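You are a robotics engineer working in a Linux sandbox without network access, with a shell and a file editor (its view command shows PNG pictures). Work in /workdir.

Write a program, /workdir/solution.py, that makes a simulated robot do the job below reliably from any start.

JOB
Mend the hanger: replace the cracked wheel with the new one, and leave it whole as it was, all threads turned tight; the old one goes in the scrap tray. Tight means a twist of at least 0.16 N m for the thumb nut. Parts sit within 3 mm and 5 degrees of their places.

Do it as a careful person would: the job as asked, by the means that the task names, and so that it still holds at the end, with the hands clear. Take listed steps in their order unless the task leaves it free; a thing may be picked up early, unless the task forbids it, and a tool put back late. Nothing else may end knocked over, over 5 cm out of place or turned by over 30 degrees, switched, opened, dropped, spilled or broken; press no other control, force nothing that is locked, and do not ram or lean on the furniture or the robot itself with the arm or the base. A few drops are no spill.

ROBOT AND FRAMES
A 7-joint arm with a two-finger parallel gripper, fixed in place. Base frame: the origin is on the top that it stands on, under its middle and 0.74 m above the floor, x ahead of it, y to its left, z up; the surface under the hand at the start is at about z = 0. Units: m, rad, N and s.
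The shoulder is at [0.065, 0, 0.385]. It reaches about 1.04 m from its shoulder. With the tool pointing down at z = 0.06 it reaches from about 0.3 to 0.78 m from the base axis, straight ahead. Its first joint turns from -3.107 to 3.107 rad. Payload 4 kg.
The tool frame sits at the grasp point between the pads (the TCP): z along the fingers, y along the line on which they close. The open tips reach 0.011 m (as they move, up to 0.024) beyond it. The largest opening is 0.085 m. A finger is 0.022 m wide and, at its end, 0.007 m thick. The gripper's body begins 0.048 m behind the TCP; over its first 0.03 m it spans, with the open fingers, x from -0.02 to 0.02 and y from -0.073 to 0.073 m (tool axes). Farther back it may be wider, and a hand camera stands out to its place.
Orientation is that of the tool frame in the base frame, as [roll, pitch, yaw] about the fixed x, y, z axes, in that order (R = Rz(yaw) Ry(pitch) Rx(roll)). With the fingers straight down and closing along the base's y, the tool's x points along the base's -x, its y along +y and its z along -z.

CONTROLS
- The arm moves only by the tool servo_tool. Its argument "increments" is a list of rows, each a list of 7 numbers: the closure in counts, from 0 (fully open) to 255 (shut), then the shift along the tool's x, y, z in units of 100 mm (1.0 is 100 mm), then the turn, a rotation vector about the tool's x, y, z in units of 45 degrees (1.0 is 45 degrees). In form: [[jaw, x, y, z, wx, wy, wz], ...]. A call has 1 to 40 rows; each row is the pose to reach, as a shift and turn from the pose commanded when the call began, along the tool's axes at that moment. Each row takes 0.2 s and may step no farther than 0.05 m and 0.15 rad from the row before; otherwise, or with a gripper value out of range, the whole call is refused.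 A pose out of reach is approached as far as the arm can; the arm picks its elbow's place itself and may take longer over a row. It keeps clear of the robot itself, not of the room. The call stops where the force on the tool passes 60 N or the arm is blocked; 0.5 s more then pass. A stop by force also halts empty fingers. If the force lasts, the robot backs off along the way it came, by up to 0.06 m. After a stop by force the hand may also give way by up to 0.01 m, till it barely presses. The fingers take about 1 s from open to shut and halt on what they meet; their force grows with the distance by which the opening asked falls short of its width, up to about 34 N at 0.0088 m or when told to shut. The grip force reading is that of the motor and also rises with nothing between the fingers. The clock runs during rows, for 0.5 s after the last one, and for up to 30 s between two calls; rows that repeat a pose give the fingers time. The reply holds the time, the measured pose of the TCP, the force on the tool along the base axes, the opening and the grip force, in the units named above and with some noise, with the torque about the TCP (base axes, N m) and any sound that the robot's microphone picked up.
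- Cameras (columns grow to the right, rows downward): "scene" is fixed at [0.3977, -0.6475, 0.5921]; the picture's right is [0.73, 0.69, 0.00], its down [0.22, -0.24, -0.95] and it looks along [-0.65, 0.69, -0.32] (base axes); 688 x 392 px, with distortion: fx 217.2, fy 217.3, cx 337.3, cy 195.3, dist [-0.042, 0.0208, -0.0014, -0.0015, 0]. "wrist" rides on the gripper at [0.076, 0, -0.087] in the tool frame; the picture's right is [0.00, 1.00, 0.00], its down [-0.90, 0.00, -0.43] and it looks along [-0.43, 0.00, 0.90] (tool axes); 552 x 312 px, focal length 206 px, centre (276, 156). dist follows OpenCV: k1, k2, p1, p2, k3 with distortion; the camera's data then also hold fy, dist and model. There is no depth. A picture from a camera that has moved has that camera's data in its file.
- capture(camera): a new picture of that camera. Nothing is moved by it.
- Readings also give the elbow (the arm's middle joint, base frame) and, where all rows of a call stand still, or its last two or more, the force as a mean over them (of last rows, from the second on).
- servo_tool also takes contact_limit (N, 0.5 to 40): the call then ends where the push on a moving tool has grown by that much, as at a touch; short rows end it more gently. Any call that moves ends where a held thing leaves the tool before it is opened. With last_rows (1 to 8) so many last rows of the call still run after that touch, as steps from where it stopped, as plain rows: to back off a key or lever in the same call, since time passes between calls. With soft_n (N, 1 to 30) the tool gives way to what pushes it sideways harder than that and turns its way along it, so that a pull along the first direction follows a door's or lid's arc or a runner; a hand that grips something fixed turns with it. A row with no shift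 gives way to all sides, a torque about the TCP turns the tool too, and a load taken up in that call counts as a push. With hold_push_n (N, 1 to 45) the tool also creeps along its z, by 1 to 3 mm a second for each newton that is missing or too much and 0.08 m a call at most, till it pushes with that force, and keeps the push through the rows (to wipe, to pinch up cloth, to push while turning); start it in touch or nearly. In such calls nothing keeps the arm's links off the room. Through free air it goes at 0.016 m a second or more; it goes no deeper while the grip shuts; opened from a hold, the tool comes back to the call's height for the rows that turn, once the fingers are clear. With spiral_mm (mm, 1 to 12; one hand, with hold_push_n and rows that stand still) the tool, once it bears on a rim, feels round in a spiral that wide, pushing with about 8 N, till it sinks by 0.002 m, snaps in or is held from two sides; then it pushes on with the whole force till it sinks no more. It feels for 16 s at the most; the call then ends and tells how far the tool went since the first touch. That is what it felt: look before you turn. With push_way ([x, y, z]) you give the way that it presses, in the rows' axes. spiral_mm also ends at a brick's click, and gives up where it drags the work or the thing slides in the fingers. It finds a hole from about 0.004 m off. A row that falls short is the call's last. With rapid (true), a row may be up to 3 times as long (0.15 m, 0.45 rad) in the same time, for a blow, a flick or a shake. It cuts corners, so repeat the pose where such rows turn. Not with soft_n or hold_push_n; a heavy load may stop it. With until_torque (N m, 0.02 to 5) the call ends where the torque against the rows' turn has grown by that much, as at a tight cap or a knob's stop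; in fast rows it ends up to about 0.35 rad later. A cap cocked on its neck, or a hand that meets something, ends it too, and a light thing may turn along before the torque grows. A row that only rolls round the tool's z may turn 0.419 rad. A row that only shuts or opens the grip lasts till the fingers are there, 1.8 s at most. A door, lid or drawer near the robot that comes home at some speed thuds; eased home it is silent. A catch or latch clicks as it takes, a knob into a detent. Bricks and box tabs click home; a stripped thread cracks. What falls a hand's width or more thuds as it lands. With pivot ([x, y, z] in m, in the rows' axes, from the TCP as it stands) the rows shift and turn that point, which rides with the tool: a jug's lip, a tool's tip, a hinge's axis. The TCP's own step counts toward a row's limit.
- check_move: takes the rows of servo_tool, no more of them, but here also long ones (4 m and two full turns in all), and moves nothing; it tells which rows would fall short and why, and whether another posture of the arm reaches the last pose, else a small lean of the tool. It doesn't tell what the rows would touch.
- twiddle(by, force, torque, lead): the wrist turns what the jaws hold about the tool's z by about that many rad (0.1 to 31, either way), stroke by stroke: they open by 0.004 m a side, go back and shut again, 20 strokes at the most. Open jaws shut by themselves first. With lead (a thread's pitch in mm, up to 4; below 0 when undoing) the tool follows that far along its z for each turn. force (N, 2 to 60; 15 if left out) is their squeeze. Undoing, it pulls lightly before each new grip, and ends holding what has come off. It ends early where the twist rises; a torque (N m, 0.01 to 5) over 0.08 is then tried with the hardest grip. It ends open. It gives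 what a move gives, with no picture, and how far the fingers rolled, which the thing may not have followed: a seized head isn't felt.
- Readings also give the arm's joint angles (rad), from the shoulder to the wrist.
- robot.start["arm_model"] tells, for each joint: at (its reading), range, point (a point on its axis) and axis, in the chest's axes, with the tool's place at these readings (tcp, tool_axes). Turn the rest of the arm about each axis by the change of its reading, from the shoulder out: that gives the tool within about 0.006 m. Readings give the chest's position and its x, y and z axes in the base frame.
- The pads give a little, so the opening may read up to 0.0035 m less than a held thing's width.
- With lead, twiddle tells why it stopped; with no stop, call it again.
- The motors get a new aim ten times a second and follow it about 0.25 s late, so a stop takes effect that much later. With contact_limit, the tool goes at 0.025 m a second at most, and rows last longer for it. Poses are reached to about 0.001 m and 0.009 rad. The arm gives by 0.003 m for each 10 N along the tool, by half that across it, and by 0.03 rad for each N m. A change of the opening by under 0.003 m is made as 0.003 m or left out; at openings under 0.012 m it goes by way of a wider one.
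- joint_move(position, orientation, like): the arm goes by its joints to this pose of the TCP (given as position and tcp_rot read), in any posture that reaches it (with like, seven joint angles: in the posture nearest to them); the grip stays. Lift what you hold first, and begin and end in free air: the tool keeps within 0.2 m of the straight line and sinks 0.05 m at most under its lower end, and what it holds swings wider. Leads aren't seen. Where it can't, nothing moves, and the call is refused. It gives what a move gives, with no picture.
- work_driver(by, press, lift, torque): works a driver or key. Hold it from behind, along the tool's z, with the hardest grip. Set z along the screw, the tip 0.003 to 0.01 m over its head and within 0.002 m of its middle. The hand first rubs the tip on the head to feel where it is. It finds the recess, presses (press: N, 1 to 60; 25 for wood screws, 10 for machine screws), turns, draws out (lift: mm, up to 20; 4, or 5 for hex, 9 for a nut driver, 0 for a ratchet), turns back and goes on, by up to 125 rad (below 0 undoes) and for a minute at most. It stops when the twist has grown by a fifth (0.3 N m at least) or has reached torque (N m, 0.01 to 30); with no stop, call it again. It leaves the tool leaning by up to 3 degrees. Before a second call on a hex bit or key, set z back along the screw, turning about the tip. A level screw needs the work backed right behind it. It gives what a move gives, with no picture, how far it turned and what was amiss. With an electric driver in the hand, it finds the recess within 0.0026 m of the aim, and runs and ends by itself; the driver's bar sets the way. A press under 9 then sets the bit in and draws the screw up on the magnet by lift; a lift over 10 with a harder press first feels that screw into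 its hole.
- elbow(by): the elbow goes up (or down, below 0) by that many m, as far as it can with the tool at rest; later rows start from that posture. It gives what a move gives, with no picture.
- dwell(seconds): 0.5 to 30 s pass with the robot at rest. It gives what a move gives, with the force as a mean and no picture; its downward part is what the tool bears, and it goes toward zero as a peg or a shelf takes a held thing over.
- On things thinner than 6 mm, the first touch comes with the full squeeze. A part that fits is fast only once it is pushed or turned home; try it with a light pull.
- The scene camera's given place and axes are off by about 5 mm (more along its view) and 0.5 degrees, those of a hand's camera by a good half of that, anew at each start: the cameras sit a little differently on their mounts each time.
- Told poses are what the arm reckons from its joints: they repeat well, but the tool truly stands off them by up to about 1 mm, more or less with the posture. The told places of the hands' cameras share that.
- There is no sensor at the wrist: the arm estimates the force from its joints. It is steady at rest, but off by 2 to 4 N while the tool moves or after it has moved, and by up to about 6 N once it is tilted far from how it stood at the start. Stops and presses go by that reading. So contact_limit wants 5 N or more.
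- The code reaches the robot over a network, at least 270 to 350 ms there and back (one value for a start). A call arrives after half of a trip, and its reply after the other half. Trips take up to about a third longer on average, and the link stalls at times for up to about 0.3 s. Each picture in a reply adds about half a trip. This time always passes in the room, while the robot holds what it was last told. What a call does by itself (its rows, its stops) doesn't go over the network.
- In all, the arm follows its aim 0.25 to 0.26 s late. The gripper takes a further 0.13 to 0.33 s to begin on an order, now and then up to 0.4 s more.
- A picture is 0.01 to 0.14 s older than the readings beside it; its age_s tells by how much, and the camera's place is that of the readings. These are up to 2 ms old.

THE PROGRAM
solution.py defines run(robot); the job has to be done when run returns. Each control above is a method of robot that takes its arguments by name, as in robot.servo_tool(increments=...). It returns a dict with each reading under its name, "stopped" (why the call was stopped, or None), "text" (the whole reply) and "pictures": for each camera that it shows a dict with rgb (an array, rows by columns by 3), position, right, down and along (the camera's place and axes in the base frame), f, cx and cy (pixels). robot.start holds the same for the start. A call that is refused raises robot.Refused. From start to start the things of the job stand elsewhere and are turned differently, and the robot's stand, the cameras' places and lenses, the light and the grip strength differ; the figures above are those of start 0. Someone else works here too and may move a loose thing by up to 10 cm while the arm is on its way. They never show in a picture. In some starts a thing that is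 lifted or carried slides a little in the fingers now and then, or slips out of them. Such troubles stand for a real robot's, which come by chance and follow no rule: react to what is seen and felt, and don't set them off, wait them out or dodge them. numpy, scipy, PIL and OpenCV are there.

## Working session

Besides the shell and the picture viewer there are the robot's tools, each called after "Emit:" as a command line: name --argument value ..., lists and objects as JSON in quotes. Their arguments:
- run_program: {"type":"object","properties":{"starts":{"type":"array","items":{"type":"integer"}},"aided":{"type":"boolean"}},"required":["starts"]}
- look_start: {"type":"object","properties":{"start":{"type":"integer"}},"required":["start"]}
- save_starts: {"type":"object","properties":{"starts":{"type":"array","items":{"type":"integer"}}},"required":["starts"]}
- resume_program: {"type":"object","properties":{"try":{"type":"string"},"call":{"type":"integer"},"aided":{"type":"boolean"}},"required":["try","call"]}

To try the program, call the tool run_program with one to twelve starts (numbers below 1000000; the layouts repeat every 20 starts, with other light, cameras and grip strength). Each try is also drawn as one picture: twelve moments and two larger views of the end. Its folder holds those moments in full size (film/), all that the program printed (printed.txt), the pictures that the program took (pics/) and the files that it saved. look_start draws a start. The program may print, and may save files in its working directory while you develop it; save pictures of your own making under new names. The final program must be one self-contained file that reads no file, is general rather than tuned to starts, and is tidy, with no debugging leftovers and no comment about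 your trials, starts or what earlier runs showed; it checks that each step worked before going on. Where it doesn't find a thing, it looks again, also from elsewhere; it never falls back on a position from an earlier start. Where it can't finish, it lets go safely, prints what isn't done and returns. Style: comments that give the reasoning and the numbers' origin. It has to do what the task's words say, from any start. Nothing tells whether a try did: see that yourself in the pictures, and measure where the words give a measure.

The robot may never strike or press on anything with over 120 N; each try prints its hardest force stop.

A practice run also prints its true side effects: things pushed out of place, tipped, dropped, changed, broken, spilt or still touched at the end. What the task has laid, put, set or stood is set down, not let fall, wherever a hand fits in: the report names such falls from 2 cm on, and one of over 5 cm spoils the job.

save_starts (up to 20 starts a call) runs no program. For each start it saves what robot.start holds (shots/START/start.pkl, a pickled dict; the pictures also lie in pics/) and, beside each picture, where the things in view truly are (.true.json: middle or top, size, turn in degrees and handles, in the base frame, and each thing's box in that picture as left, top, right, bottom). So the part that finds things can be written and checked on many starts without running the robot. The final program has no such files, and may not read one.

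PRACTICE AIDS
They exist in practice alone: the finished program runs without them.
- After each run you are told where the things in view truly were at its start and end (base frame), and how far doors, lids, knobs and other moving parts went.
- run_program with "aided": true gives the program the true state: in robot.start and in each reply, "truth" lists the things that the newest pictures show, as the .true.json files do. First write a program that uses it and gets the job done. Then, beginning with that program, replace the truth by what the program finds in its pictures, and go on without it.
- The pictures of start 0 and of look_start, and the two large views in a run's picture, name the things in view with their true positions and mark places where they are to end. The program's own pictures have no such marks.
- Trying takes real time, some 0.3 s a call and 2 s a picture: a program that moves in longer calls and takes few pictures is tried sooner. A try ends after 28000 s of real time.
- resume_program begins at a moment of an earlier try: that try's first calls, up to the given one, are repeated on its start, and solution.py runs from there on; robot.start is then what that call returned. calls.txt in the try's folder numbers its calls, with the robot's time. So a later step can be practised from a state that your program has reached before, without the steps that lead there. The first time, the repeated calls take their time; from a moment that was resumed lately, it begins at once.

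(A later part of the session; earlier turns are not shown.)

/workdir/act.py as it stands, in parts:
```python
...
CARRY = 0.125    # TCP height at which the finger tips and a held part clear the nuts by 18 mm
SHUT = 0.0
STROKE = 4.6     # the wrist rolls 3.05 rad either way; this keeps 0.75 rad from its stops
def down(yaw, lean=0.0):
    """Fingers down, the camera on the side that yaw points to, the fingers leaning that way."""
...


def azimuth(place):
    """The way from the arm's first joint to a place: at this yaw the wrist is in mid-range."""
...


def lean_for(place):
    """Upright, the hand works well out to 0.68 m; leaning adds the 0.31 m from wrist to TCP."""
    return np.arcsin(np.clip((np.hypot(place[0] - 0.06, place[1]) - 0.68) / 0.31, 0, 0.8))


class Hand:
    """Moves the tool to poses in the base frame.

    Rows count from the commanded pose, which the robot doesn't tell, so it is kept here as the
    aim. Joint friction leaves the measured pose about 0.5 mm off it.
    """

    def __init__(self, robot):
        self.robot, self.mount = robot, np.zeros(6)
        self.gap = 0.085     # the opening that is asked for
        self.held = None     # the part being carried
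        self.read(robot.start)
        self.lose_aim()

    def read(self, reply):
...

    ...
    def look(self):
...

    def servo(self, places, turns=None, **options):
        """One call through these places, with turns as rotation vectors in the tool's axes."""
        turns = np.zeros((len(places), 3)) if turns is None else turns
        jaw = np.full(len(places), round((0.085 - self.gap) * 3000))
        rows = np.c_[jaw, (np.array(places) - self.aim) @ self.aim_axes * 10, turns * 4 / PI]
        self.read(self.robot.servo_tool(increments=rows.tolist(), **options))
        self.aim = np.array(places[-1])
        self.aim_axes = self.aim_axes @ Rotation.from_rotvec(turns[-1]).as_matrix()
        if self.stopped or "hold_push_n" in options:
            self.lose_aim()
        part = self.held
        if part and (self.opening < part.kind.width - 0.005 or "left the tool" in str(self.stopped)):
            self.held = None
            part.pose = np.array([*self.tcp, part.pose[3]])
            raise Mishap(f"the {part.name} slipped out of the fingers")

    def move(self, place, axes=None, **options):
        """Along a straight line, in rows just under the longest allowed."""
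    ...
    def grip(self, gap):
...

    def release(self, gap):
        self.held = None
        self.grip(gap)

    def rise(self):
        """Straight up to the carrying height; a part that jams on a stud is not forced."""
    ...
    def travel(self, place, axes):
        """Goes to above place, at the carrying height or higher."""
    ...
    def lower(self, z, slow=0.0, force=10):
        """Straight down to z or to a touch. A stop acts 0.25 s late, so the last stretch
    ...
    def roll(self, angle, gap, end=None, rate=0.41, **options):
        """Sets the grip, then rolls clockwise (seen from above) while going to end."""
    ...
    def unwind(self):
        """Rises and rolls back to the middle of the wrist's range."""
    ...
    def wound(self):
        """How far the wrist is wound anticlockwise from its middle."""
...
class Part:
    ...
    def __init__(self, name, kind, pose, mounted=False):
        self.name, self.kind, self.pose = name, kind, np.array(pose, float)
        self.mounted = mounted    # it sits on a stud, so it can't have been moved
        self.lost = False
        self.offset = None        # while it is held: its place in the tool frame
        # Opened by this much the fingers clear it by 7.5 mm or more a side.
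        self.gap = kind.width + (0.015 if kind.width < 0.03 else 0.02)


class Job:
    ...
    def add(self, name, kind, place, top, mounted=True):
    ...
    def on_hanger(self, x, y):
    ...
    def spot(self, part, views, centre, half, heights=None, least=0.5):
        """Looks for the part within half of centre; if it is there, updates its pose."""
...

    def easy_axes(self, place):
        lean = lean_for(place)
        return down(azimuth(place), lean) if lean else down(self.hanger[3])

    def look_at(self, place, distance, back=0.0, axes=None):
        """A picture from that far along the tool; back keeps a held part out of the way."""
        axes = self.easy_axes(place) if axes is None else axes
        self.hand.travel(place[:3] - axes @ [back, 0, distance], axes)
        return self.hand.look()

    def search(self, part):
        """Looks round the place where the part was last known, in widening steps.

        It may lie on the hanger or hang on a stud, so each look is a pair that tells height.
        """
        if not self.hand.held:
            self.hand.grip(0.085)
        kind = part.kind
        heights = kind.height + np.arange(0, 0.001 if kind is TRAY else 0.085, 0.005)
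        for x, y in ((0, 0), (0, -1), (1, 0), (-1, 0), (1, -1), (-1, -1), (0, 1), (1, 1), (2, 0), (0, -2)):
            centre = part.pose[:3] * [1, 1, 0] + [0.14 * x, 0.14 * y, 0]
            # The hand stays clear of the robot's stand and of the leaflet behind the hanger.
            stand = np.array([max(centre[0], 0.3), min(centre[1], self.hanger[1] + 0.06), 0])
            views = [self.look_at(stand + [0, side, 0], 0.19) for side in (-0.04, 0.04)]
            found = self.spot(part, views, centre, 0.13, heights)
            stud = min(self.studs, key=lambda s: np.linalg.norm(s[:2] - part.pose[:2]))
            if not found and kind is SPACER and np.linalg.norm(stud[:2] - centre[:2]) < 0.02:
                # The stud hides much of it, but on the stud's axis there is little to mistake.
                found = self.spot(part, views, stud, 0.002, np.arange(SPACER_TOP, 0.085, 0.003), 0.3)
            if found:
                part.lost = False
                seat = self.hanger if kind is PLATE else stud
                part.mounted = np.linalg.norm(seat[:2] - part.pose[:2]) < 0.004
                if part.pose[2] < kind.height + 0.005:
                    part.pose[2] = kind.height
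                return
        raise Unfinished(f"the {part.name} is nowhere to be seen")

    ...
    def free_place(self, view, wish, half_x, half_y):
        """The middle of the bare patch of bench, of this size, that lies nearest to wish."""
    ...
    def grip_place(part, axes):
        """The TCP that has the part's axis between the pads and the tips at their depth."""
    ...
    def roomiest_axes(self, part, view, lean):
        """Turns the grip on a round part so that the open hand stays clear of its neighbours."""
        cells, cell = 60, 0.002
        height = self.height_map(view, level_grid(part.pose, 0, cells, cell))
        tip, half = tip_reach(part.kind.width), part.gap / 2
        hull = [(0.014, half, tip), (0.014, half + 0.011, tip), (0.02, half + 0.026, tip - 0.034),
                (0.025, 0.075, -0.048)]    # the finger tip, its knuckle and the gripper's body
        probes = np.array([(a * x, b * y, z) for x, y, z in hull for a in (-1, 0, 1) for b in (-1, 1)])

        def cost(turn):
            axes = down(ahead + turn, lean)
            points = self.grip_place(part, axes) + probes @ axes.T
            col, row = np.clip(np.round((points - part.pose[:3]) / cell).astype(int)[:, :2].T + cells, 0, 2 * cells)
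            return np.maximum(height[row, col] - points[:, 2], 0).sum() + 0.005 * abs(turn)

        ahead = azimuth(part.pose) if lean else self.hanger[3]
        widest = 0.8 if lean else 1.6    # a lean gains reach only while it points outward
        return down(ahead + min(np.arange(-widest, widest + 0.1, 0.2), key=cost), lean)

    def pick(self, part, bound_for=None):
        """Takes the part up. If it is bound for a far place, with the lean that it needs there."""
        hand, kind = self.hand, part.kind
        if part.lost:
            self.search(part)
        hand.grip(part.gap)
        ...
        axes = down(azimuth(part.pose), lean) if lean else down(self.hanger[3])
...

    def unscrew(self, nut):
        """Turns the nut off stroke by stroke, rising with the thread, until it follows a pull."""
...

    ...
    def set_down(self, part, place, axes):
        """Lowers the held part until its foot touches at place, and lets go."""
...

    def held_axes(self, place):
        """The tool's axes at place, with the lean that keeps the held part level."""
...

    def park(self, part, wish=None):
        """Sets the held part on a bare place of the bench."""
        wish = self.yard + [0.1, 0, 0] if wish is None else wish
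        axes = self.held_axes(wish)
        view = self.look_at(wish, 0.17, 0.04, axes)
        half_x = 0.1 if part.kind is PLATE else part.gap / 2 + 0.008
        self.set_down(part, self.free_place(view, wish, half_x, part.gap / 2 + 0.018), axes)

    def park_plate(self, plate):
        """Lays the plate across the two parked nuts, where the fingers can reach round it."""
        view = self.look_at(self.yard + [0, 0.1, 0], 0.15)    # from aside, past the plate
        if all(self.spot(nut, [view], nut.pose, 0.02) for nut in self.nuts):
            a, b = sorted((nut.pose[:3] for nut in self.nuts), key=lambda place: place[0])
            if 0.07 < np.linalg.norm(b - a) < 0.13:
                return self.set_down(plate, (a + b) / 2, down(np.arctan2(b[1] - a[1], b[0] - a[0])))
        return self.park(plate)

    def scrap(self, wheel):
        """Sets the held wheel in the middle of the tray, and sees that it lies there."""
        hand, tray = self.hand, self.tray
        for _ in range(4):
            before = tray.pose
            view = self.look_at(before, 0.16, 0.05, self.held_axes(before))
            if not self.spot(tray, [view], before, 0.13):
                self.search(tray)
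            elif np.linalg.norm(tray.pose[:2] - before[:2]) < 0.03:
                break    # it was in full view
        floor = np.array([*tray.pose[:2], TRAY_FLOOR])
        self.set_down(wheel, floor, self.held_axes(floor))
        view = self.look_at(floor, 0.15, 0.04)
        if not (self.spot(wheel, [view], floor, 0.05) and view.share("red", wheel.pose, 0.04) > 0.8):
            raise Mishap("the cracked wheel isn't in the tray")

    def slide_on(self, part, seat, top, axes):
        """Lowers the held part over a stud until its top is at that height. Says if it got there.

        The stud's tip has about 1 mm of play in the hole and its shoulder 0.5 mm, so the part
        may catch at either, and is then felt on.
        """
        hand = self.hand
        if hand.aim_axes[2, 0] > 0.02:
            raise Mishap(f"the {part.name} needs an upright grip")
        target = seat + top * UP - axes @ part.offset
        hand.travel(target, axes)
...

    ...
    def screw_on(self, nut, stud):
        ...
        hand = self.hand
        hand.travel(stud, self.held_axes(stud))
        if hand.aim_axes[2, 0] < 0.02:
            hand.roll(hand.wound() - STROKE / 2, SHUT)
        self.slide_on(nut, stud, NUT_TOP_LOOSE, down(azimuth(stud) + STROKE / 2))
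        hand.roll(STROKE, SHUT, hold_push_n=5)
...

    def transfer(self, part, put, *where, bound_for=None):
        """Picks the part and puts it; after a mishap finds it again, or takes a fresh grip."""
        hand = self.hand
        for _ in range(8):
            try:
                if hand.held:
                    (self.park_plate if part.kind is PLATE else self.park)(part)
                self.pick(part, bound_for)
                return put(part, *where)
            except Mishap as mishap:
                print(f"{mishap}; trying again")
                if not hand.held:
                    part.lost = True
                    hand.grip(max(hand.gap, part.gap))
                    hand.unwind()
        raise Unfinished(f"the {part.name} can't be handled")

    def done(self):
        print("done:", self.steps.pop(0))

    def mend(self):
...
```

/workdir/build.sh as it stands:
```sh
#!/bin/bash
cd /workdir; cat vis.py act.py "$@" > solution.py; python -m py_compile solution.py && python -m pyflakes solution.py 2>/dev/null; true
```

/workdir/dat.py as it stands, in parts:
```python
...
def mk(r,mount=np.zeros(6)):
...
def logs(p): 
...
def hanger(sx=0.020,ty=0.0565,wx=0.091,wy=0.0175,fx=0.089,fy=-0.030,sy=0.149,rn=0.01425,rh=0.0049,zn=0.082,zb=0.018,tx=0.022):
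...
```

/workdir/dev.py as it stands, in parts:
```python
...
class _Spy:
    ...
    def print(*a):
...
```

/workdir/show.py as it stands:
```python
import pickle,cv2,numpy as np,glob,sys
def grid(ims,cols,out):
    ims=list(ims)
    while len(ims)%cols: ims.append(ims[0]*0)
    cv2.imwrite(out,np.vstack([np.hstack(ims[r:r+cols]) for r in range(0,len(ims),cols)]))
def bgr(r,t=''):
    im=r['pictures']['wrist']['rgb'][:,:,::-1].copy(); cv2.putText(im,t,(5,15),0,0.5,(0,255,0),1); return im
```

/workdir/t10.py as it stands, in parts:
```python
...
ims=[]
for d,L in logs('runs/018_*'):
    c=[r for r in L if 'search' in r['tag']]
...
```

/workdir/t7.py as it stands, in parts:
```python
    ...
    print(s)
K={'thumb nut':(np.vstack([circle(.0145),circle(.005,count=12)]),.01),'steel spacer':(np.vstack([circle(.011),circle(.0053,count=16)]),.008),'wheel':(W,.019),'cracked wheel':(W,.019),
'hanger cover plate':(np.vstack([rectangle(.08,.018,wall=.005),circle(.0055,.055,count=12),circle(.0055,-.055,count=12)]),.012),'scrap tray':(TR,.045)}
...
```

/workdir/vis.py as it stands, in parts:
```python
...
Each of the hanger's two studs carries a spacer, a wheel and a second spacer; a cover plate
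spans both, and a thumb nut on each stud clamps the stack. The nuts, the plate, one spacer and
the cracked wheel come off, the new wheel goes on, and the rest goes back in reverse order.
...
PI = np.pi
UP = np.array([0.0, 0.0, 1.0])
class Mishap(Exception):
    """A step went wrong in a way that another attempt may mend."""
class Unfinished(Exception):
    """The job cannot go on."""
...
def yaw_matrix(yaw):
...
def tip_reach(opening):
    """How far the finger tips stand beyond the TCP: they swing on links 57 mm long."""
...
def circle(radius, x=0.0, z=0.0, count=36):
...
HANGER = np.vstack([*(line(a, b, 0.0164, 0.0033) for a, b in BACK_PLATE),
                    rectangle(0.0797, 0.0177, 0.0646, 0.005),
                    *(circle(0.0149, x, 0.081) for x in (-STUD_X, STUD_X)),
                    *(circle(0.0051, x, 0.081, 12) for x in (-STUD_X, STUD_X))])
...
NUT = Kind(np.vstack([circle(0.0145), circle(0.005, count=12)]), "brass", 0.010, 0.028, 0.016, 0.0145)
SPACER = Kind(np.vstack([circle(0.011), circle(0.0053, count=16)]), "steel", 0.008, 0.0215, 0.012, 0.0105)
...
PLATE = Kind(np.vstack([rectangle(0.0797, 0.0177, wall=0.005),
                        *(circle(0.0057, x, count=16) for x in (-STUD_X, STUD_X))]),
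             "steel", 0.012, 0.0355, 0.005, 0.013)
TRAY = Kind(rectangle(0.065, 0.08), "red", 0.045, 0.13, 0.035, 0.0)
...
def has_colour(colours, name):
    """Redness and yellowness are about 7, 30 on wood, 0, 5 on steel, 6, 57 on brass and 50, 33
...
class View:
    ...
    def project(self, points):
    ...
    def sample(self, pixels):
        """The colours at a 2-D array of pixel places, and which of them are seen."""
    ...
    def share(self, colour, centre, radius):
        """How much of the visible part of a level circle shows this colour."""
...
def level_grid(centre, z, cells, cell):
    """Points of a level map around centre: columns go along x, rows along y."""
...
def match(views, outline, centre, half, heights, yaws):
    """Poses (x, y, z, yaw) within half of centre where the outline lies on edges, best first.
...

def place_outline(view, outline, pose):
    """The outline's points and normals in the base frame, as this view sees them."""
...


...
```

View /workdir/view/a.png

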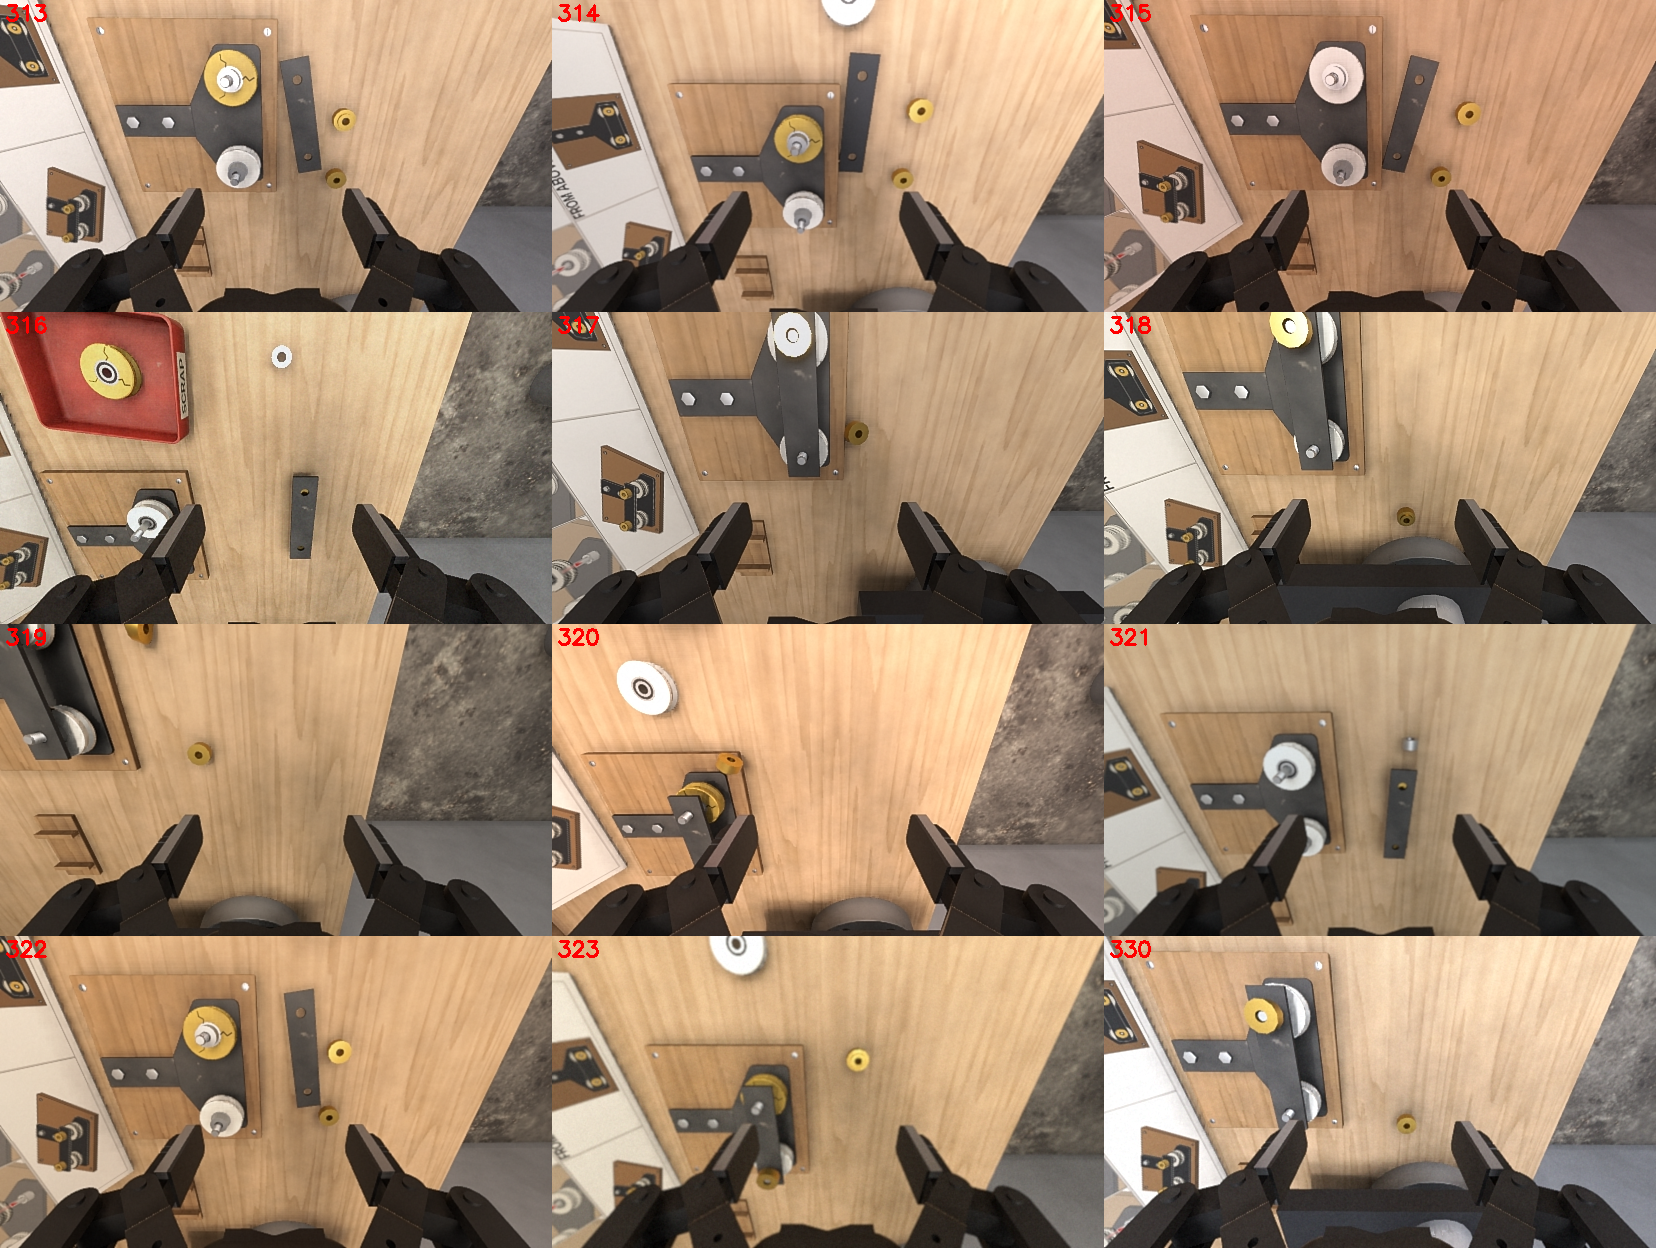

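```bash
cd /workdir && cat > t11.py <<'EOF'
from dat import *
ims=[]
for d,L in logs('runs/018_*'):
    n=0
    for r in L:
        for t in r['truth']:
            if t['name'] in('thumb nut','steel spacer') and t.get('tilt',0)>15 and not (t['name']=='steel spacer' and t['tilt']>170):
                v=mk(r,r['mount']); c=np.array(t['centre']); u=v.project(c); dist=np.linalg.norm(v.place-c)
                if 30<u[0]<520 and 30<u[1]<260 and v.free[int(u[1]),int(u[0])] and n<8 and (dist<0.235 or n<3):
                    h=int(0.028/dist*v.focal*1.1)
                    im=cv2.getRectSubPix(bgr(r),(2*h,2*h),tuple(map(float,u)))
                    im=cv2.resize(im,(160,160),interpolation=cv2.INTER_CUBIC); cv2.putText(im,f"{d[-3:]} t{t['tilt']} {dist*1000:.0f}",(2,12),0,.4,(255,0,0),1); ims.append(im); n+=1
print(len(ims)); grid(ims[:60],10,'view/a.png')
EOF
python t11.py
```

```text
47
```

View /workdir/view/a.png

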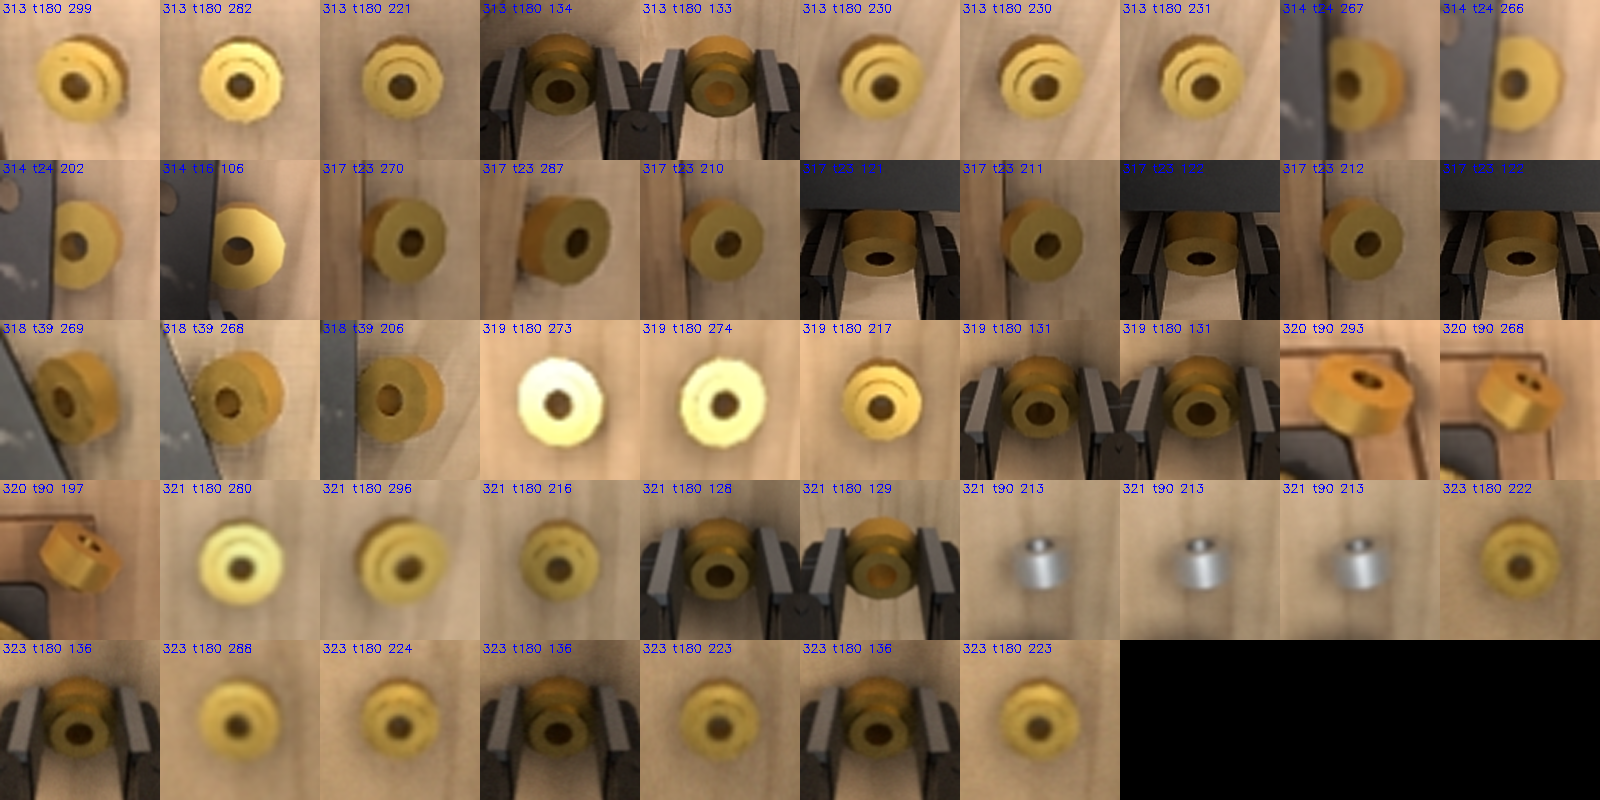

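```bash
cd /workdir && cat >> vis.py <<'EOF'
EOF
cat > t12.py <<'EOF'
from dat import *
INV = np.vstack([circle(0.0145, z=-0.005), circle(0.010), circle(0.005, count=12)])
rows=[]
for d,L in logs('runs/01[78]_*'):
    for r in L:
        if r['tag']!='pick/look' or r['arm']['position'][2]>0.06: continue
        p=np.array(r['arm']['position'])
        for t in r['truth']:
            if t['name'] in('thumb nut','steel spacer') and 'centre' in t and np.linalg.norm(np.array(t['centre'])-p)<0.026:
                v=mk(r,r['mount']); k=NUT if 'nut' in t['name'] else SPACER
                z=t['centre'][2]+k.height/2
                a=match([v],k.outline,p,0.02,[z],[0])[0]; b=match([v],INV,p,0.02,[z],[0])[0]
                rows.append((t['name'][-3:],t['tilt'],round(a[0],2),round(b[0],2) if k is NUT else 0,round(v.share(k.colour,a[1],k.face),1)))
import itertools
for key,g in itertools.groupby(sorted(rows),key=lambda r:r[:2]):
    print(key,' '.join(f'{x[2]}/{x[3]}' + (f'!{x[4]}' if x[4]<0.7 else '') for x in g))
EOF
python t12.py; cat > t13.py <<'EOF'
from dat import *
def lumps(views, kind, centre, half):
    cell = 0.002
    found = []
    for z in np.arange(0.008, 0.045, 0.003):
        grid = level_grid(centre, z, int(half / cell), cell)
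        samples = [view.sample(view.project(grid)) for view in views]
        patch = np.min([has_colour(colours, kind.colour) & seen for colours, seen in samples], axis=0).astype(np.float32)
        blur = 0.3 * kind.width / cell
        score = cv2.GaussianBlur(patch, None, blur) - cv2.GaussianBlur(patch, None, 2 * blur)
        peaks = (score == cv2.dilate(score, np.ones((9, 9)))) & (score > 0.2)
        found += zip(score[peaks], grid[peaks])
    out=[]
    for s,p in sorted(found, key=lambda peak: -peak[0]):
        if all(np.linalg.norm(p[:2]-q[:2])>0.02 for _,q in out): out.append((s,p))
    return out
for d,L in logs('runs/018_*'):
    S=[r for r in L if 'search' in r['tag']]; seenk=set()
    for a,b in zip(S[::2],S[1::2]):
        V=[mk(r,r['mount']) for r in (a,b)]; c=(np.array(a['arm']['position'])+b['arm']['position'])/2
        for k,n in((NUT,'thumb nut'),(SPACER,'steel spacer')):
            T=[t for t in a['truth']+b['truth'] if t['name']==n]
            odd=[t for t in T if 10<t['tilt']<170 and np.abs(np.array(t['centre'])[:2]-c[:2]).max()<0.13]
            key=(n,tuple(np.round(c,2)))
            if not odd and hash(key)%5 or key in seenk: continue
            seenk.add(key); out=[]
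            for s,p in lumps(V,k,c,0.13)[:3]:
                t=min(T,key=lambda t:np.linalg.norm(np.array(t['centre'])-p)) if T else None
                e=(p-t['centre'])*1000 if t else np.full(3,99)
                out.append(f"{s:.2f} t{t['tilt']} e{np.round(e).astype(int).tolist()}" if np.linalg.norm(e)<25 else f"{s:.2f} FALSE@{np.round((p-a['hanger'][:3])*1000).astype(int).tolist()}")
            fl=''
            for t in odd[:1]:
                m=[(s,p) for s,p in match(V,k.outline,t['centre'],0.02,k.height+np.arange(0,0.085,0.005),[0])][:1]; fl=f"ODD t{t['tilt']} flat {m[0][0]:.2f}"
            print(d[-3:],n[-3:],fl,out)
EOF
python t13.py
```

```text
('cer', 0) 0.79/0 0.81/0 0.81/0 0.81/0 0.82/0 0.82/0 0.83/0 0.83/0 0.83/0 0.84/0 0.84/0 0.84/0 0.84/0 0.84/0 0.84/0 0.84/0 0.84/0 0.85/0 0.85/0 0.86/0 0.86/0 0.86/0 0.86/0 0.86/0 0.94/0
('cer', 90) 0.36/0!0.1 0.39/0!0.1 0.39/0!0.1
('cer', 180) 0.85/0 0.89/0
('nut', 0) 0.71/0.34 0.72/0.33 0.73/0.35 0.75/0.37 0.78/0.34 0.78/0.35 0.78/0.35 0.78/0.36 0.78/0.36 0.78/0.39 0.78/0.39 0.79/0.35 0.79/0.36 0.79/0.36 0.79/0.36 0.79/0.36 0.79/0.37 0.79/0.39 0.79/0.41 0.8/0.34 0.8/0.35 0.8/0.35 0.8/0.36 0.8/0.36 0.8/0.36 0.8/0.38 0.8/0.4 0.81/0.35 0.81/0.37 0.81/0.37 0.81/0.39 0.82/0.36 0.82/0.37 0.82/0.41 0.83/0.34 0.83/0.37 0.83/0.37 0.83/0.39 0.84/0.41
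('nut', 1) 0.71/0.36 0.79/0.35 0.81/0.35
('nut', 22) 0.38/0.25 0.45/0.36 0.47/0.35 0.48/0.39
('nut', 23) 0.42/0.36 0.44/0.34 0.47/0.34
('nut', 180) 0.34/0.64 0.35/0.64 0.36/0.62 0.36/0.63 0.38/0.69 0.4/0.7 0.41/0.74 0.45/0.72
313 cer  ['0.41 t0 e[1, 4, -13]', '0.38 FALSE@[66, -73, 44]', '0.38 FALSE@[-56, -97, 32]']
314 nut  ['0.45 FALSE@[58, -18, 44]', '0.38 t0 e[-3, 0, 3]']
314 nut ODD t24 flat 0.55 ['0.46 t0 e[-1, 1, 6]', '0.45 FALSE@[56, -15, 32]', '0.43 t24 e[-1, 0, 6]']
314 nut  ['0.39 t0 e[4, -1, 0]', '0.38 FALSE@[65, 4, 8]', '0.36 t0 e[-2, -1, 0]']
315 nut  ['0.37 t0 e[2, 0, 12]', '0.32 FALSE@[54, -22, 32]', '0.25 FALSE@[-90, 24, 23]']
315 cer  ['0.35 FALSE@[0, -140, 29]', '0.32 FALSE@[-80, -10, 8]', '0.23 FALSE@[-36, -10, 8]']
315 nut  ['0.26 FALSE@[-53, 130, 41]', '0.25 FALSE@[45, 130, 17]']
316 nut  ['0.32 FALSE@[86, -126, 17]']
317 cer  ['0.40 t0 e[-1, 0, 5]', '0.37 FALSE@[114, -276, 38]', '0.32 FALSE@[86, -276, 44]']
317 nut ODD t23 flat 0.65 ['0.42 t23 e[1, 1, 12]']
317 nut ODD t23 flat 0.75 ['0.43 t23 e[3, -2, 12]']
318 nut  ['0.36 FALSE@[65, 2, 8]', '0.31 FALSE@[17, 0, 8]']
318 nut ODD t39 flat 0.60 ['0.44 t39 e[1, -1, 2]', '0.40 FALSE@[49, -6, 29]', '0.29 FALSE@[69, -6, 44]']
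318 cer  ['0.40 FALSE@[74, -86, 32]', '0.38 FALSE@[-48, -86, 38]', '0.36 FALSE@[-16, -84, 41]']
318 cer  ['0.28 FALSE@[57, -22, 41]', '0.28 FALSE@[-97, 0, 11]', '0.26 FALSE@[61, 26, 23]']
318 nut  ['0.44 t180 e[13, -1, 15]', '0.40 FALSE@[57, 17, 41]']
319 nut  ['0.41 FALSE@[-40, 130, 17]', '0.35 FALSE@[64, 0, 8]', '0.30 FALSE@[-28, 112, 38]']
319 nut  ['0.42 t0 e[1, 0, 3]', '0.40 t180 e[-1, 0, 6]', '0.23 FALSE@[-99, -9, 23]']
319 nut ODD t90 flat 0.46 ['0.39 t90 e[1, -1, 9]', '0.34 FALSE@[42, 66, 20]', '0.29 FALSE@[-30, 94, 38]']
319 cer  ['0.33 FALSE@[-82, -10, 8]', '0.26 FALSE@[-68, -26, 44]', '0.23 FALSE@[32, -10, 8]']
319 nut  ['0.43 t0 e[7, -10, 18]']
320 nut ODD t90 flat 0.52 ['0.43 FALSE@[44, -2, 8]', '0.36 t90 e[1, 1, 9]', '0.33 FALSE@[64, -2, 23]']
320 nut ODD t90 flat 0.50 ['0.41 FALSE@[65, 5, 11]', '0.40 t90 e[-2, 0, 0]', '0.33 FALSE@[97, 87, 8]']
320 cer  ['0.36 FALSE@[83, -19, 20]', '0.36 FALSE@[43, 9, 14]', '0.35 FALSE@[1, 87, 8]']
320 cer  []
320 nut  ['0.27 FALSE@[210, 42, 8]', '0.25 FALSE@[172, 38, 14]', '0.24 FALSE@[194, 18, 20]']
320 nut ODD t90 flat 0.34 ['0.35 t90 e[1, 0, 9]', '0.33 FALSE@[42, 68, 17]', '0.32 FALSE@[-92, 86, 29]']
320 nut  ['0.28 t90 e[-4, -10, 18]', '0.23 FALSE@[-17, -53, 41]']
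320 nut ODD t90 flat 0.35 ['0.39 FALSE@[66, -4, 14]', '0.37 t90 e[-1, 1, 3]', '0.31 FALSE@[40, 72, 14]']
320 cer  []
321 cer  ['0.43 t0 e[0, 0, 8]', '0.40 FALSE@[-48, -130, 17]', '0.38 FALSE@[36, -130, 32]']
321 cer ODD t90 flat 0.52 ['0.43 t90 e[-2, -2, 1]', '0.39 FALSE@[12, -130, 44]', '0.37 FALSE@[44, -132, 44]']
321 nut  []
321 cer ODD t90 flat 0.53 ['0.43 t90 e[-1, -2, 4]', '0.39 FALSE@[-32, -21, 17]', '0.39 FALSE@[78, -21, 20]']
322 cer  ['0.41 t0 e[-1, 3, -10]', '0.37 FALSE@[80, -120, 26]', '0.37 FALSE@[-6, -90, 35]']
323 nut  ['0.47 t0 e[2, -1, 9]', '0.45 FALSE@[54, -10, 21]']
```

```bash
cd /workdir && python - <<'EOF'
s=open('t13.py').read()
s=s.replace("""        patch = np.min([has_colour(colours, kind.colour) & seen for colours, seen in samples], axis=0).astype(np.float32)
        blur = 0.3 * kind.width / cell
        score = cv2.GaussianBlur(patch, None, blur) - cv2.GaussianBlur(patch, None, 2 * blur)
""","""        patch = np.float32([has_colour(colours, kind.colour) & seen for colours, seen in samples])
        blur = 0.25 * kind.width / cell
        score = cv2.GaussianBlur(patch.min(0), None, blur) - 2 * cv2.GaussianBlur(patch.max(0), None, 4 * blur)
""").replace("score > 0.2","score > 0.05").replace("hash(key)%5","int(abs(c[0]*1e3)+len(n))%4")
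open('t13.py','w').write(s)
EOF
python t13.py; grep -h -A1 "PIC.* pick/look" runs/01[37]*/full.txt runs/018*/full.txt >/dev/null; python - <<'EOF'
import glob,re,collections
R=collections.defaultdict(list)
for f in glob.glob('/workdir/runs/01[378]*/full.txt'):
    L=open(f).read().split('\n')
    for i,l in enumerate(L):
        if 'PIC' in l and l.endswith('pick/look') and 'pick/grip' in L[i-1] and 'match' in L[i+1]:
            R[re.search(r'spot (.*) (True|False)',L[i+2])[1]].append(float(re.search(r'\(([-\d.]+),',L[i+1])[1]))
for k in R:
    if k not in('nut','spacer'): print(k,sorted(R[k]))
EOF
```

```text
313 cer  ['0.16 FALSE@[-70, -94, 8]', '0.14 FALSE@[68, -78, 8]', '0.13 FALSE@[84, -20, 26]']
314 cer  ['0.38 FALSE@[76, -18, 11]', '0.26 FALSE@[14, -18, 11]', '0.22 FALSE@[-60, -18, 14]']
314 nut ODD t24 flat 0.55 ['0.57 t0 e[-1, 1, 6]', '0.55 t24 e[-1, 0, 6]', '0.54 FALSE@[54, -15, 29]']
314 nut  ['0.38 t0 e[8, 1, 6]', '0.33 t0 e[2, 5, 21]', '0.27 FALSE@[185, -52, 20]']
314 cer  ['0.20 FALSE@[83, -19, 20]', '0.17 FALSE@[181, -55, 38]', '0.16 FALSE@[85, 15, 17]']
314 nut  ['0.50 t0 e[6, 2, 9]', '0.41 t0 e[-2, -2, 3]', '0.29 FALSE@[185, -51, 14]']
315 nut  ['0.35 t0 e[4, -2, 12]', '0.22 FALSE@[54, -22, 32]']
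315 cer  ['0.45 FALSE@[0, -140, 29]', '0.14 FALSE@[-80, -16, 11]']
315 cer  ['0.43 FALSE@[29, -130, 20]', '0.37 t0 e[0, 9, 14]', '0.29 FALSE@[-37, -130, 14]']
315 cer  ['0.20 FALSE@[65, -94, 8]', '0.13 FALSE@[-73, -76, 8]']
316 cer  ['0.40 t0 e[-2, -2, 5]', '0.24 FALSE@[104, -226, 20]']
316 nut  ['0.17 FALSE@[116, -30, 8]', '0.17 FALSE@[212, 46, 23]', '0.16 FALSE@[248, 40, 20]']
317 cer  ['0.55 FALSE@[136, 43, 26]', '0.14 FALSE@[102, 147, 11]']
317 cer  ['0.51 t0 e[-1, 2, 5]', '0.21 FALSE@[104, -282, 20]']
317 nut ODD t23 flat 0.65 ['0.50 t23 e[1, -3, 6]']
317 nut ODD t23 flat 0.75 ['0.47 t23 e[3, -2, 12]']
317 cer  []
318 cer  ['0.27 FALSE@[85, -24, 29]']
318 nut  ['0.28 FALSE@[67, -7, 44]', '0.19 FALSE@[45, -7, 26]', '0.16 t0 e[7, 0, 12]']
318 cer  []
318 nut  ['0.52 t180 e[13, -1, 6]', '0.16 FALSE@[55, 17, 41]']
319 cer  []
319 cer  ['0.16 FALSE@[79, -9, 8]', '0.05 FALSE@[103, -39, 11]']
319 nut  ['0.52 FALSE@[53, -148, 11]', '0.45 FALSE@[-77, -140, 23]', '0.16 FALSE@[-25, -42, 17]']
319 nut ODD t90 flat 0.46 ['0.48 t90 e[1, -1, 9]', '0.25 FALSE@[40, 70, 14]']
319 nut  ['0.55 t0 e[1, 0, 6]', '0.45 t90 e[-1, 2, -6]', '0.06 FALSE@[-110, -10, 11]']
319 nut  ['0.51 t0 e[5, -10, 15]']
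320 nut ODD t90 flat 0.52 ['0.24 t90 e[1, 1, 9]']
320 nut ODD t90 flat 0.50 ['0.35 t90 e[2, 2, 9]', '0.21 FALSE@[191, 19, 20]', '0.18 FALSE@[175, 35, 23]']
320 nut  ['0.09 FALSE@[50, -54, 20]', '0.08 t90 e[-21, -11, -6]', '0.07 FALSE@[0, -54, 20]']
320 cer  []
320 nut ODD t90 flat 0.34 ['0.34 t90 e[1, 0, 9]', '0.15 FALSE@[38, 70, 11]', '0.05 FALSE@[-22, -40, 14]']
320 nut  []
320 nut  ['0.21 t90 e[-4, -10, 18]']
320 nut ODD t90 flat 0.35 ['0.34 t90 e[-1, 1, 3]', '0.21 FALSE@[176, 34, 20]', '0.21 FALSE@[198, 56, 17]']
320 cer  ['0.18 FALSE@[84, -18, 17]', '0.15 FALSE@[82, 16, 17]', '0.14 FALSE@[102, 148, 11]']
320 cer  []
320 cer  []
320 nut  []
321 cer  ['0.34 FALSE@[4, -136, 20]', '0.17 FALSE@[-82, -10, 8]', '0.06 FALSE@[-102, -40, 14]']
321 cer ODD t90 flat 0.52 ['0.50 t90 e[0, 0, 7]', '0.17 FALSE@[34, -134, 20]', '0.10 FALSE@[104, -38, 11]']
321 cer ODD t90 flat 0.53 ['0.53 t90 e[-1, -2, 4]', '0.40 FALSE@[78, -21, 17]', '0.26 FALSE@[8, -21, 17]']
322 nut  ['0.23 t0 e[-10, -2, 12]', '0.11 FALSE@[-103, -23, 17]']
322 cer  ['0.29 FALSE@[81, -22, 17]', '0.23 FALSE@[-49, -122, 8]', '0.21 FALSE@[89, -106, 8]']
323 cer  ['0.23 FALSE@[-82, -10, 9]', '0.18 FALSE@[80, -24, 21]']
323 nut  ['0.58 t0 e[0, 1, 3]', '0.46 FALSE@[56, -10, 24]']
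323 nut  ['0.46 FALSE@[56, -10, 24]', '0.34 t180 e[0, -3, 9]']
323 nut  ['0.59 t180 e[-1, 0, 0]', '0.16 FALSE@[59, -23, 45]']
323 cer  ['0.31 FALSE@[84, -21, 24]', '0.10 FALSE@[104, -41, 15]', '0.09 FALSE@[208, 7, 9]']
330 cer  ['0.08 FALSE@[102, -38, 11]']
330 cer  ['0.60 FALSE@[290, 92, 20]']
330 nut  []
330 nut  ['0.51 t0 e[4, 1, 9]', '0.11 FALSE@[65, -9, 23]']
330 cer  ['0.36 FALSE@[-78, -18, 14]', '0.36 FALSE@[78, -18, 14]', '0.11 FALSE@[104, -38, 11]']
330 nut  ['0.48 t0 e[4, 1, 6]', '0.20 FALSE@[59, -17, 44]', '0.14 FALSE@[-63, -17, 44]']
new wheel [0.42, 0.67, 0.69, 0.69, 0.69, 0.7, 0.71, 0.71, 0.72, 0.72, 0.72, 0.73, 0.73, 0.74, 0.75, 0.75, 0.75, 0.75, 0.76, 0.77, 0.77, 0.77, 0.77, 0.77, 0.78, 0.78, 0.79, 0.79, 0.84]
cover plate [0.55, 0.58, 0.79, 0.86, 0.88, 0.89, 0.89, 0.89, 0.89, 0.9, 0.9, 0.9, 0.91, 0.91, 0.91, 0.92, 0.92, 0.92, 0.92, 0.92, 0.92, 0.92, 0.93, 0.93, 0.93, 0.93, 0.93]
cracked wheel [0.51, 0.54, 0.88]
```

```bash
cd /workdir && cp act.py act_v1.py && cp vis.py vis_v1.py && python - <<'EOF'
v = open('vis.py').read()
v = v.replace('''def place_outline(view, outline, pose):''', '''def lumps(views, kind, centre, half):
    """Places where all views show a lone patch of this colour and size, in whatever posture.

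    The score is the patch's cover at its core less twice that around it: 0.35 to 0.6 for a part.
    """
    cell, found = 0.002, []
    core = 0.25 * kind.width / cell
    for z in np.arange(0.008, 0.045, 0.003):
        grid = level_grid(centre, z, int(half / cell), cell)
        colours, seen = map(np.array, zip(*(view.sample(view.project(grid)) for view in views)))
        patch = has_colour(colours, kind.colour)
        score = (cv2.GaussianBlur(np.float32((patch & seen).all(0)), None, core)
                 - 2 * cv2.GaussianBlur(np.float32((patch | ~seen).any(0)), None, 4 * core))
        peaks = (score == cv2.dilate(score, np.ones((9, 9)))) & (score > 0.3)
        found += zip(score[peaks], grid[peaks])
    return [place for _, place in sorted(found, key=lambda peak: -peak[0])]


def place_outline(view, outline, pose):''')
open('vis.py','w').write(v)

s = open('act.py').read()
def sub(old, new):
    global s
    assert s.count(old) == 1, (s.count(old), old)
    s = s.replace(old, new)
def between(a, b, new):
    global s
    i = s.index(a); j = s.index(b, i)
    s = s[:i] + new + s[j:]

between('def lean_for(place):', 'class Hand:', '''def lean_for(place):
    """Upright, the hand works from 0.24 to 0.68 m out; leaning adds the 0.31 m from wrist to TCP."""
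    radius = np.hypot(place[0] - 0.06, place[1])
    return np.arcsin(np.clip((radius - np.clip(radius, 0.24, 0.68)) / 0.31, -0.5, 0.8))


''')
sub('''        self.held = None     # the part being carried
''', '''        self.held = None     # the part being carried
        self.span = 0.0      # the opening with which it was taken
''')
sub("self.opening < part.kind.width - 0.005 or", "self.opening < self.span - 0.004 or")
sub('''    def release(self, gap):''', '''    def take(self, part):
        self.held, self.span = part, self.opening

    def release(self, gap):''')
sub('''        self.lost = False
        self.offset = None        # while it is held: its place in the tool frame
''', '''        self.lost = False         # it has to be searched for
        self.askew = 0            # how often in a row it was found not to lie flat
        self.offset = None        # while it is held: its place in the tool frame,
        self.lean = 0.0           # and the hand's lean at which it is level
''')
between('    def easy_axes(self, place):', '    def look_at(', '''    def spot_lump(self, part, views, centre, half):
        """The same for a part that is tilted or on edge; its place is then good to 3 mm."""
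        known = [(other.kind.outline, other.pose) for other in self.parts if other is not part]
        edges = np.vstack([outline[:, :2] @ yaw_matrix(pose[3])[:2, :2].T + pose[:2]
                           for outline, pose in [(HANGER, self.hanger), *known]])
        for place in lumps(views, part.kind, centre, half):
            if np.linalg.norm(edges - place[:2], axis=1).min() > 0.014:
                # Its upper side is what shows, so the fingers are sent 12 mm deeper.
                part.pose[:3] = place + (part.kind.height / 2 - 0.012) * UP
                return True
        return False

    def easy_axes(self, place, lean=0.0):
        """The tool's axes for work at place: with that lean, or more if the reach calls for it."""
        lean = max(lean, lean_for(place), key=abs)
        return down(azimuth(place), lean) if lean else down(self.hanger[3])

''')
sub('''            found = self.spot(part, views, centre, 0.13, heights)
''', '''            found = (self.spot(part, views, centre, 0.13, heights, least=0.65)
                     or kind not in (PLATE, TRAY) and self.spot_lump(part, views, centre, 0.13)
                     or self.spot(part, views, centre, 0.13, heights))
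'''.replace("kind not in (PLATE, TRAY)", "kind.width == kind.length"))
s = s.replace("kind.width == kind.length", "kind is not PLATE and kind is not TRAY")
sub('''        ahead = azimuth(part.pose) if lean else self.hanger[3]
''', '''        ahead = azimuth(part.pose) if lean else part.pose[3] if part.askew else self.hanger[3]
''')
between('    def pick(self, part, bound_for=None):', '    def unscrew(self, nut):', '''    def reach_round(self, part, bound_for):
        """Brings the open fingers down on both sides of the part."""
        hand, kind = self.hand, part.kind
        searched = part.lost
        if searched:
            self.search(part)
        hand.grip(part.gap)
        part.lean = max(lean_for(part.pose), lean_for(bound_for.pose) if bound_for else 0, key=abs)
        axes = self.easy_axes(part.pose, part.lean)
        if kind is PLATE:
            axes, part.lean = down(part.pose[3]), 0
        hand.travel(self.grip_place(part, axes), axes)
        if not part.mounted:
            view = hand.look()
            if not self.spot(part, [view], part.pose, 0.02, least=0.6) and not searched:
                raise Mishap(f"the {part.name} isn't where it was")
            axes = down(part.pose[3]) if kind is PLATE else self.roomiest_axes(part, view, part.lean)
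            hand.travel(self.grip_place(part, axes), axes)
        elif kind is NUT:
            hand.roll(hand.wound() + STROKE / 2, part.gap)
            axes = down(azimuth(part.pose) - STROKE / 2)
            hand.travel(self.grip_place(part, axes), axes)

        depth = self.grip_place(part, axes)[2]
        hand.lower(depth, slow=0.004)
        if hand.stopped:
            # The tips are on the ground, and they reach out farther as they shut.
            clear = hand.tcp[2] + tip_reach(kind.width) - tip_reach(part.gap) + 0.0008
            if clear > depth + kind.depth - 0.0025:
                if searched and not part.mounted:
                    self.drag(part)
                raise Mishap(f"something keeps the fingers from the {part.name}")
            hand.move(np.array([*hand.aim[:2], clear]))

    def pick(self, part, bound_for=None):
        """Takes the part up. If it is bound for a far place, with the lean that it needs there."""
        hand, kind = self.hand, part.kind
        self.reach_round(part, bound_for)
        hand.grip(SHUT)
        # A loose part that lies on edge may be caught by its faces.
        if not (kind.width if part.mounted else kind.height) - 0.003 < hand.opening < kind.width + 0.003:
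            raise Mishap(f"the fingers missed the {part.name}")
        # Between the fingers a part scores 0.67 or more; tilted or upside down, under 0.5.
        square = part.mounted or self.spot(part, [hand.look()], part.pose, 0.02, least=0.55)
        part.askew = 0 if square else part.askew + 1
        part.offset = (part.pose[:3] - hand.tcp) @ hand.axes * [1, 0, 1]    # the jaws centre it
        threaded, part.mounted = part.mounted and kind is NUT, False
        if threaded:
            self.unscrew(part)
        hand.take(part)
        hand.rise()
        if threaded:
            hand.unwind()
        if not square:
            raise Mishap(f"the {part.name} didn't lie flat")

    def drag(self, part):
        """Slides a hemmed-in part 40 mm toward the open with the shut tips on its top."""
        hand = self.hand
        in_tray = np.linalg.norm(part.pose[:2] - self.tray.pose[:2]) < 0.07
        way = ((self.tray.pose[:3] if in_tray else self.on_hanger(0.25, -0.25)) - part.pose[:3]) * [1, 1, 0]
        hand.rise()
        hand.grip(SHUT)
        touch = part.pose[:3] - hand.aim_axes[:, 2] * tip_reach(0)
        hand.travel(touch, hand.aim_axes)
        hand.lower(touch[2] - 0.003, slow=0.012, force=6)
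        steps = np.linspace(0, 0.04, 11)[:, None]
        hand.servo(hand.aim + steps * way / np.linalg.norm(way), hold_push_n=12)
        hand.rise()

''')
between('    def held_axes(self, place):', '    def park_plate(', '''    def park(self, part, wish=None):
        """Sets the held part on a bare place of the bench."""
        wish = self.yard + [0.1, 0, 0] if wish is None else wish
        axes = self.easy_axes(wish, part.lean)
        view = self.look_at(wish, 0.2 if part.kind is PLATE else CARRY, 0.04, axes)
        half_x = 0.1 if part.kind is PLATE else part.gap / 2 + 0.008
        self.set_down(part, self.free_place(view, wish, half_x, part.gap / 2 + 0.018), axes)

    def tumble(self, part):
        """Sets the held part down with the hand leaning by 70 degrees, as far as the bench lets it.

        That is past its tipping point: a part on edge falls flat, and a nut that is upside down
        comes to stand on edge, to go on over the same way next time.
        """
        hand, lean = self.hand, np.radians(70)
        wish = self.yard + [0.15, -0.05, 0]
        place = self.free_place(self.look_at(wish, 0.17, 0.04), wish, 0.06, 0.07)
        yaw = azimuth(place) + 1.2    # the hand lies over the bench's front, clear of the hanger
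        place = place + yaw_matrix(yaw) @ [0.02, 0, 0]
        hand.travel(place, down(yaw))
        hand.travel(place, down(yaw, lean))
        corner = 0.011 * np.sin(lean) + tip_reach(hand.opening) * np.cos(lean)    # of the finger tips
        hand.lower(corner + 0.002, slow=0.016)
        hand.release(part.gap)
        part.pose = np.array([*place[:2], part.kind.height, yaw])
        hand.travel(place, down(yaw))

    def put_aside(self, part):
        """Frees the hand for a fresh grip; a part that was askew twice is turned over."""
        by_faces = self.hand.span < part.kind.width - 0.005
        if part.kind is PLATE:
            self.park_plate(part)
        elif part.askew > 1 and not by_faces:
            self.tumble(part)
        else:
            self.park(part)
            part.pose[3] -= by_faces * PI / 2    # so that the next grip is across its rim
        part.lost = part.askew > 0

''')
sub('''            view = self.look_at(before, 0.16, 0.05, self.held_axes(before))
''', '''            view = self.look_at(before, 0.16, 0.05, self.easy_axes(before, wheel.lean))
''')
sub("self.set_down(wheel, floor, self.held_axes(floor))", "self.set_down(wheel, floor, self.easy_axes(floor, wheel.lean))")
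sub('''        if hand.aim_axes[2, 0] > 0.02:
            raise Mishap(f"the {part.name} needs an upright grip")
''', '')
sub('''        hand.travel(stud, self.held_axes(stud))
        if hand.aim_axes[2, 0] < 0.02:
            hand.roll(hand.wound() - STROKE / 2, SHUT)
''', '''        hand.travel(stud, down(self.hanger[3]))
        hand.roll(hand.wound() - STROKE / 2, SHUT)
''')
between('    def transfer(self', '    def done(self):', '''    def transfer(self, part, put, *where, bound_for=None):
        """Picks the part and puts it; after a mishap finds it again, or takes a fresh grip."""
        hand = self.hand
        for _ in range(14):
            try:
                if hand.held:
                    self.put_aside(part)
                self.pick(part, bound_for)
                if put in (self.mount, self.screw_on) and abs(part.lean) > 0.02:
                    continue    # it goes on a stud only from an upright grip
                return put(part, *where)
            except Mishap as mishap:
                print(f"{mishap}; trying again")
                if not hand.held:
                    part.lost = True
                    hand.grip(max(hand.gap, part.gap))
                    hand.unwind()
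        raise Unfinished(f"the {part.name} can't be handled")

''')
open('act.py','w').write(s)
EOF
./build.sh dev.py drop.py; grep -n "held_axes" act.py
```

```text
(no output)
```

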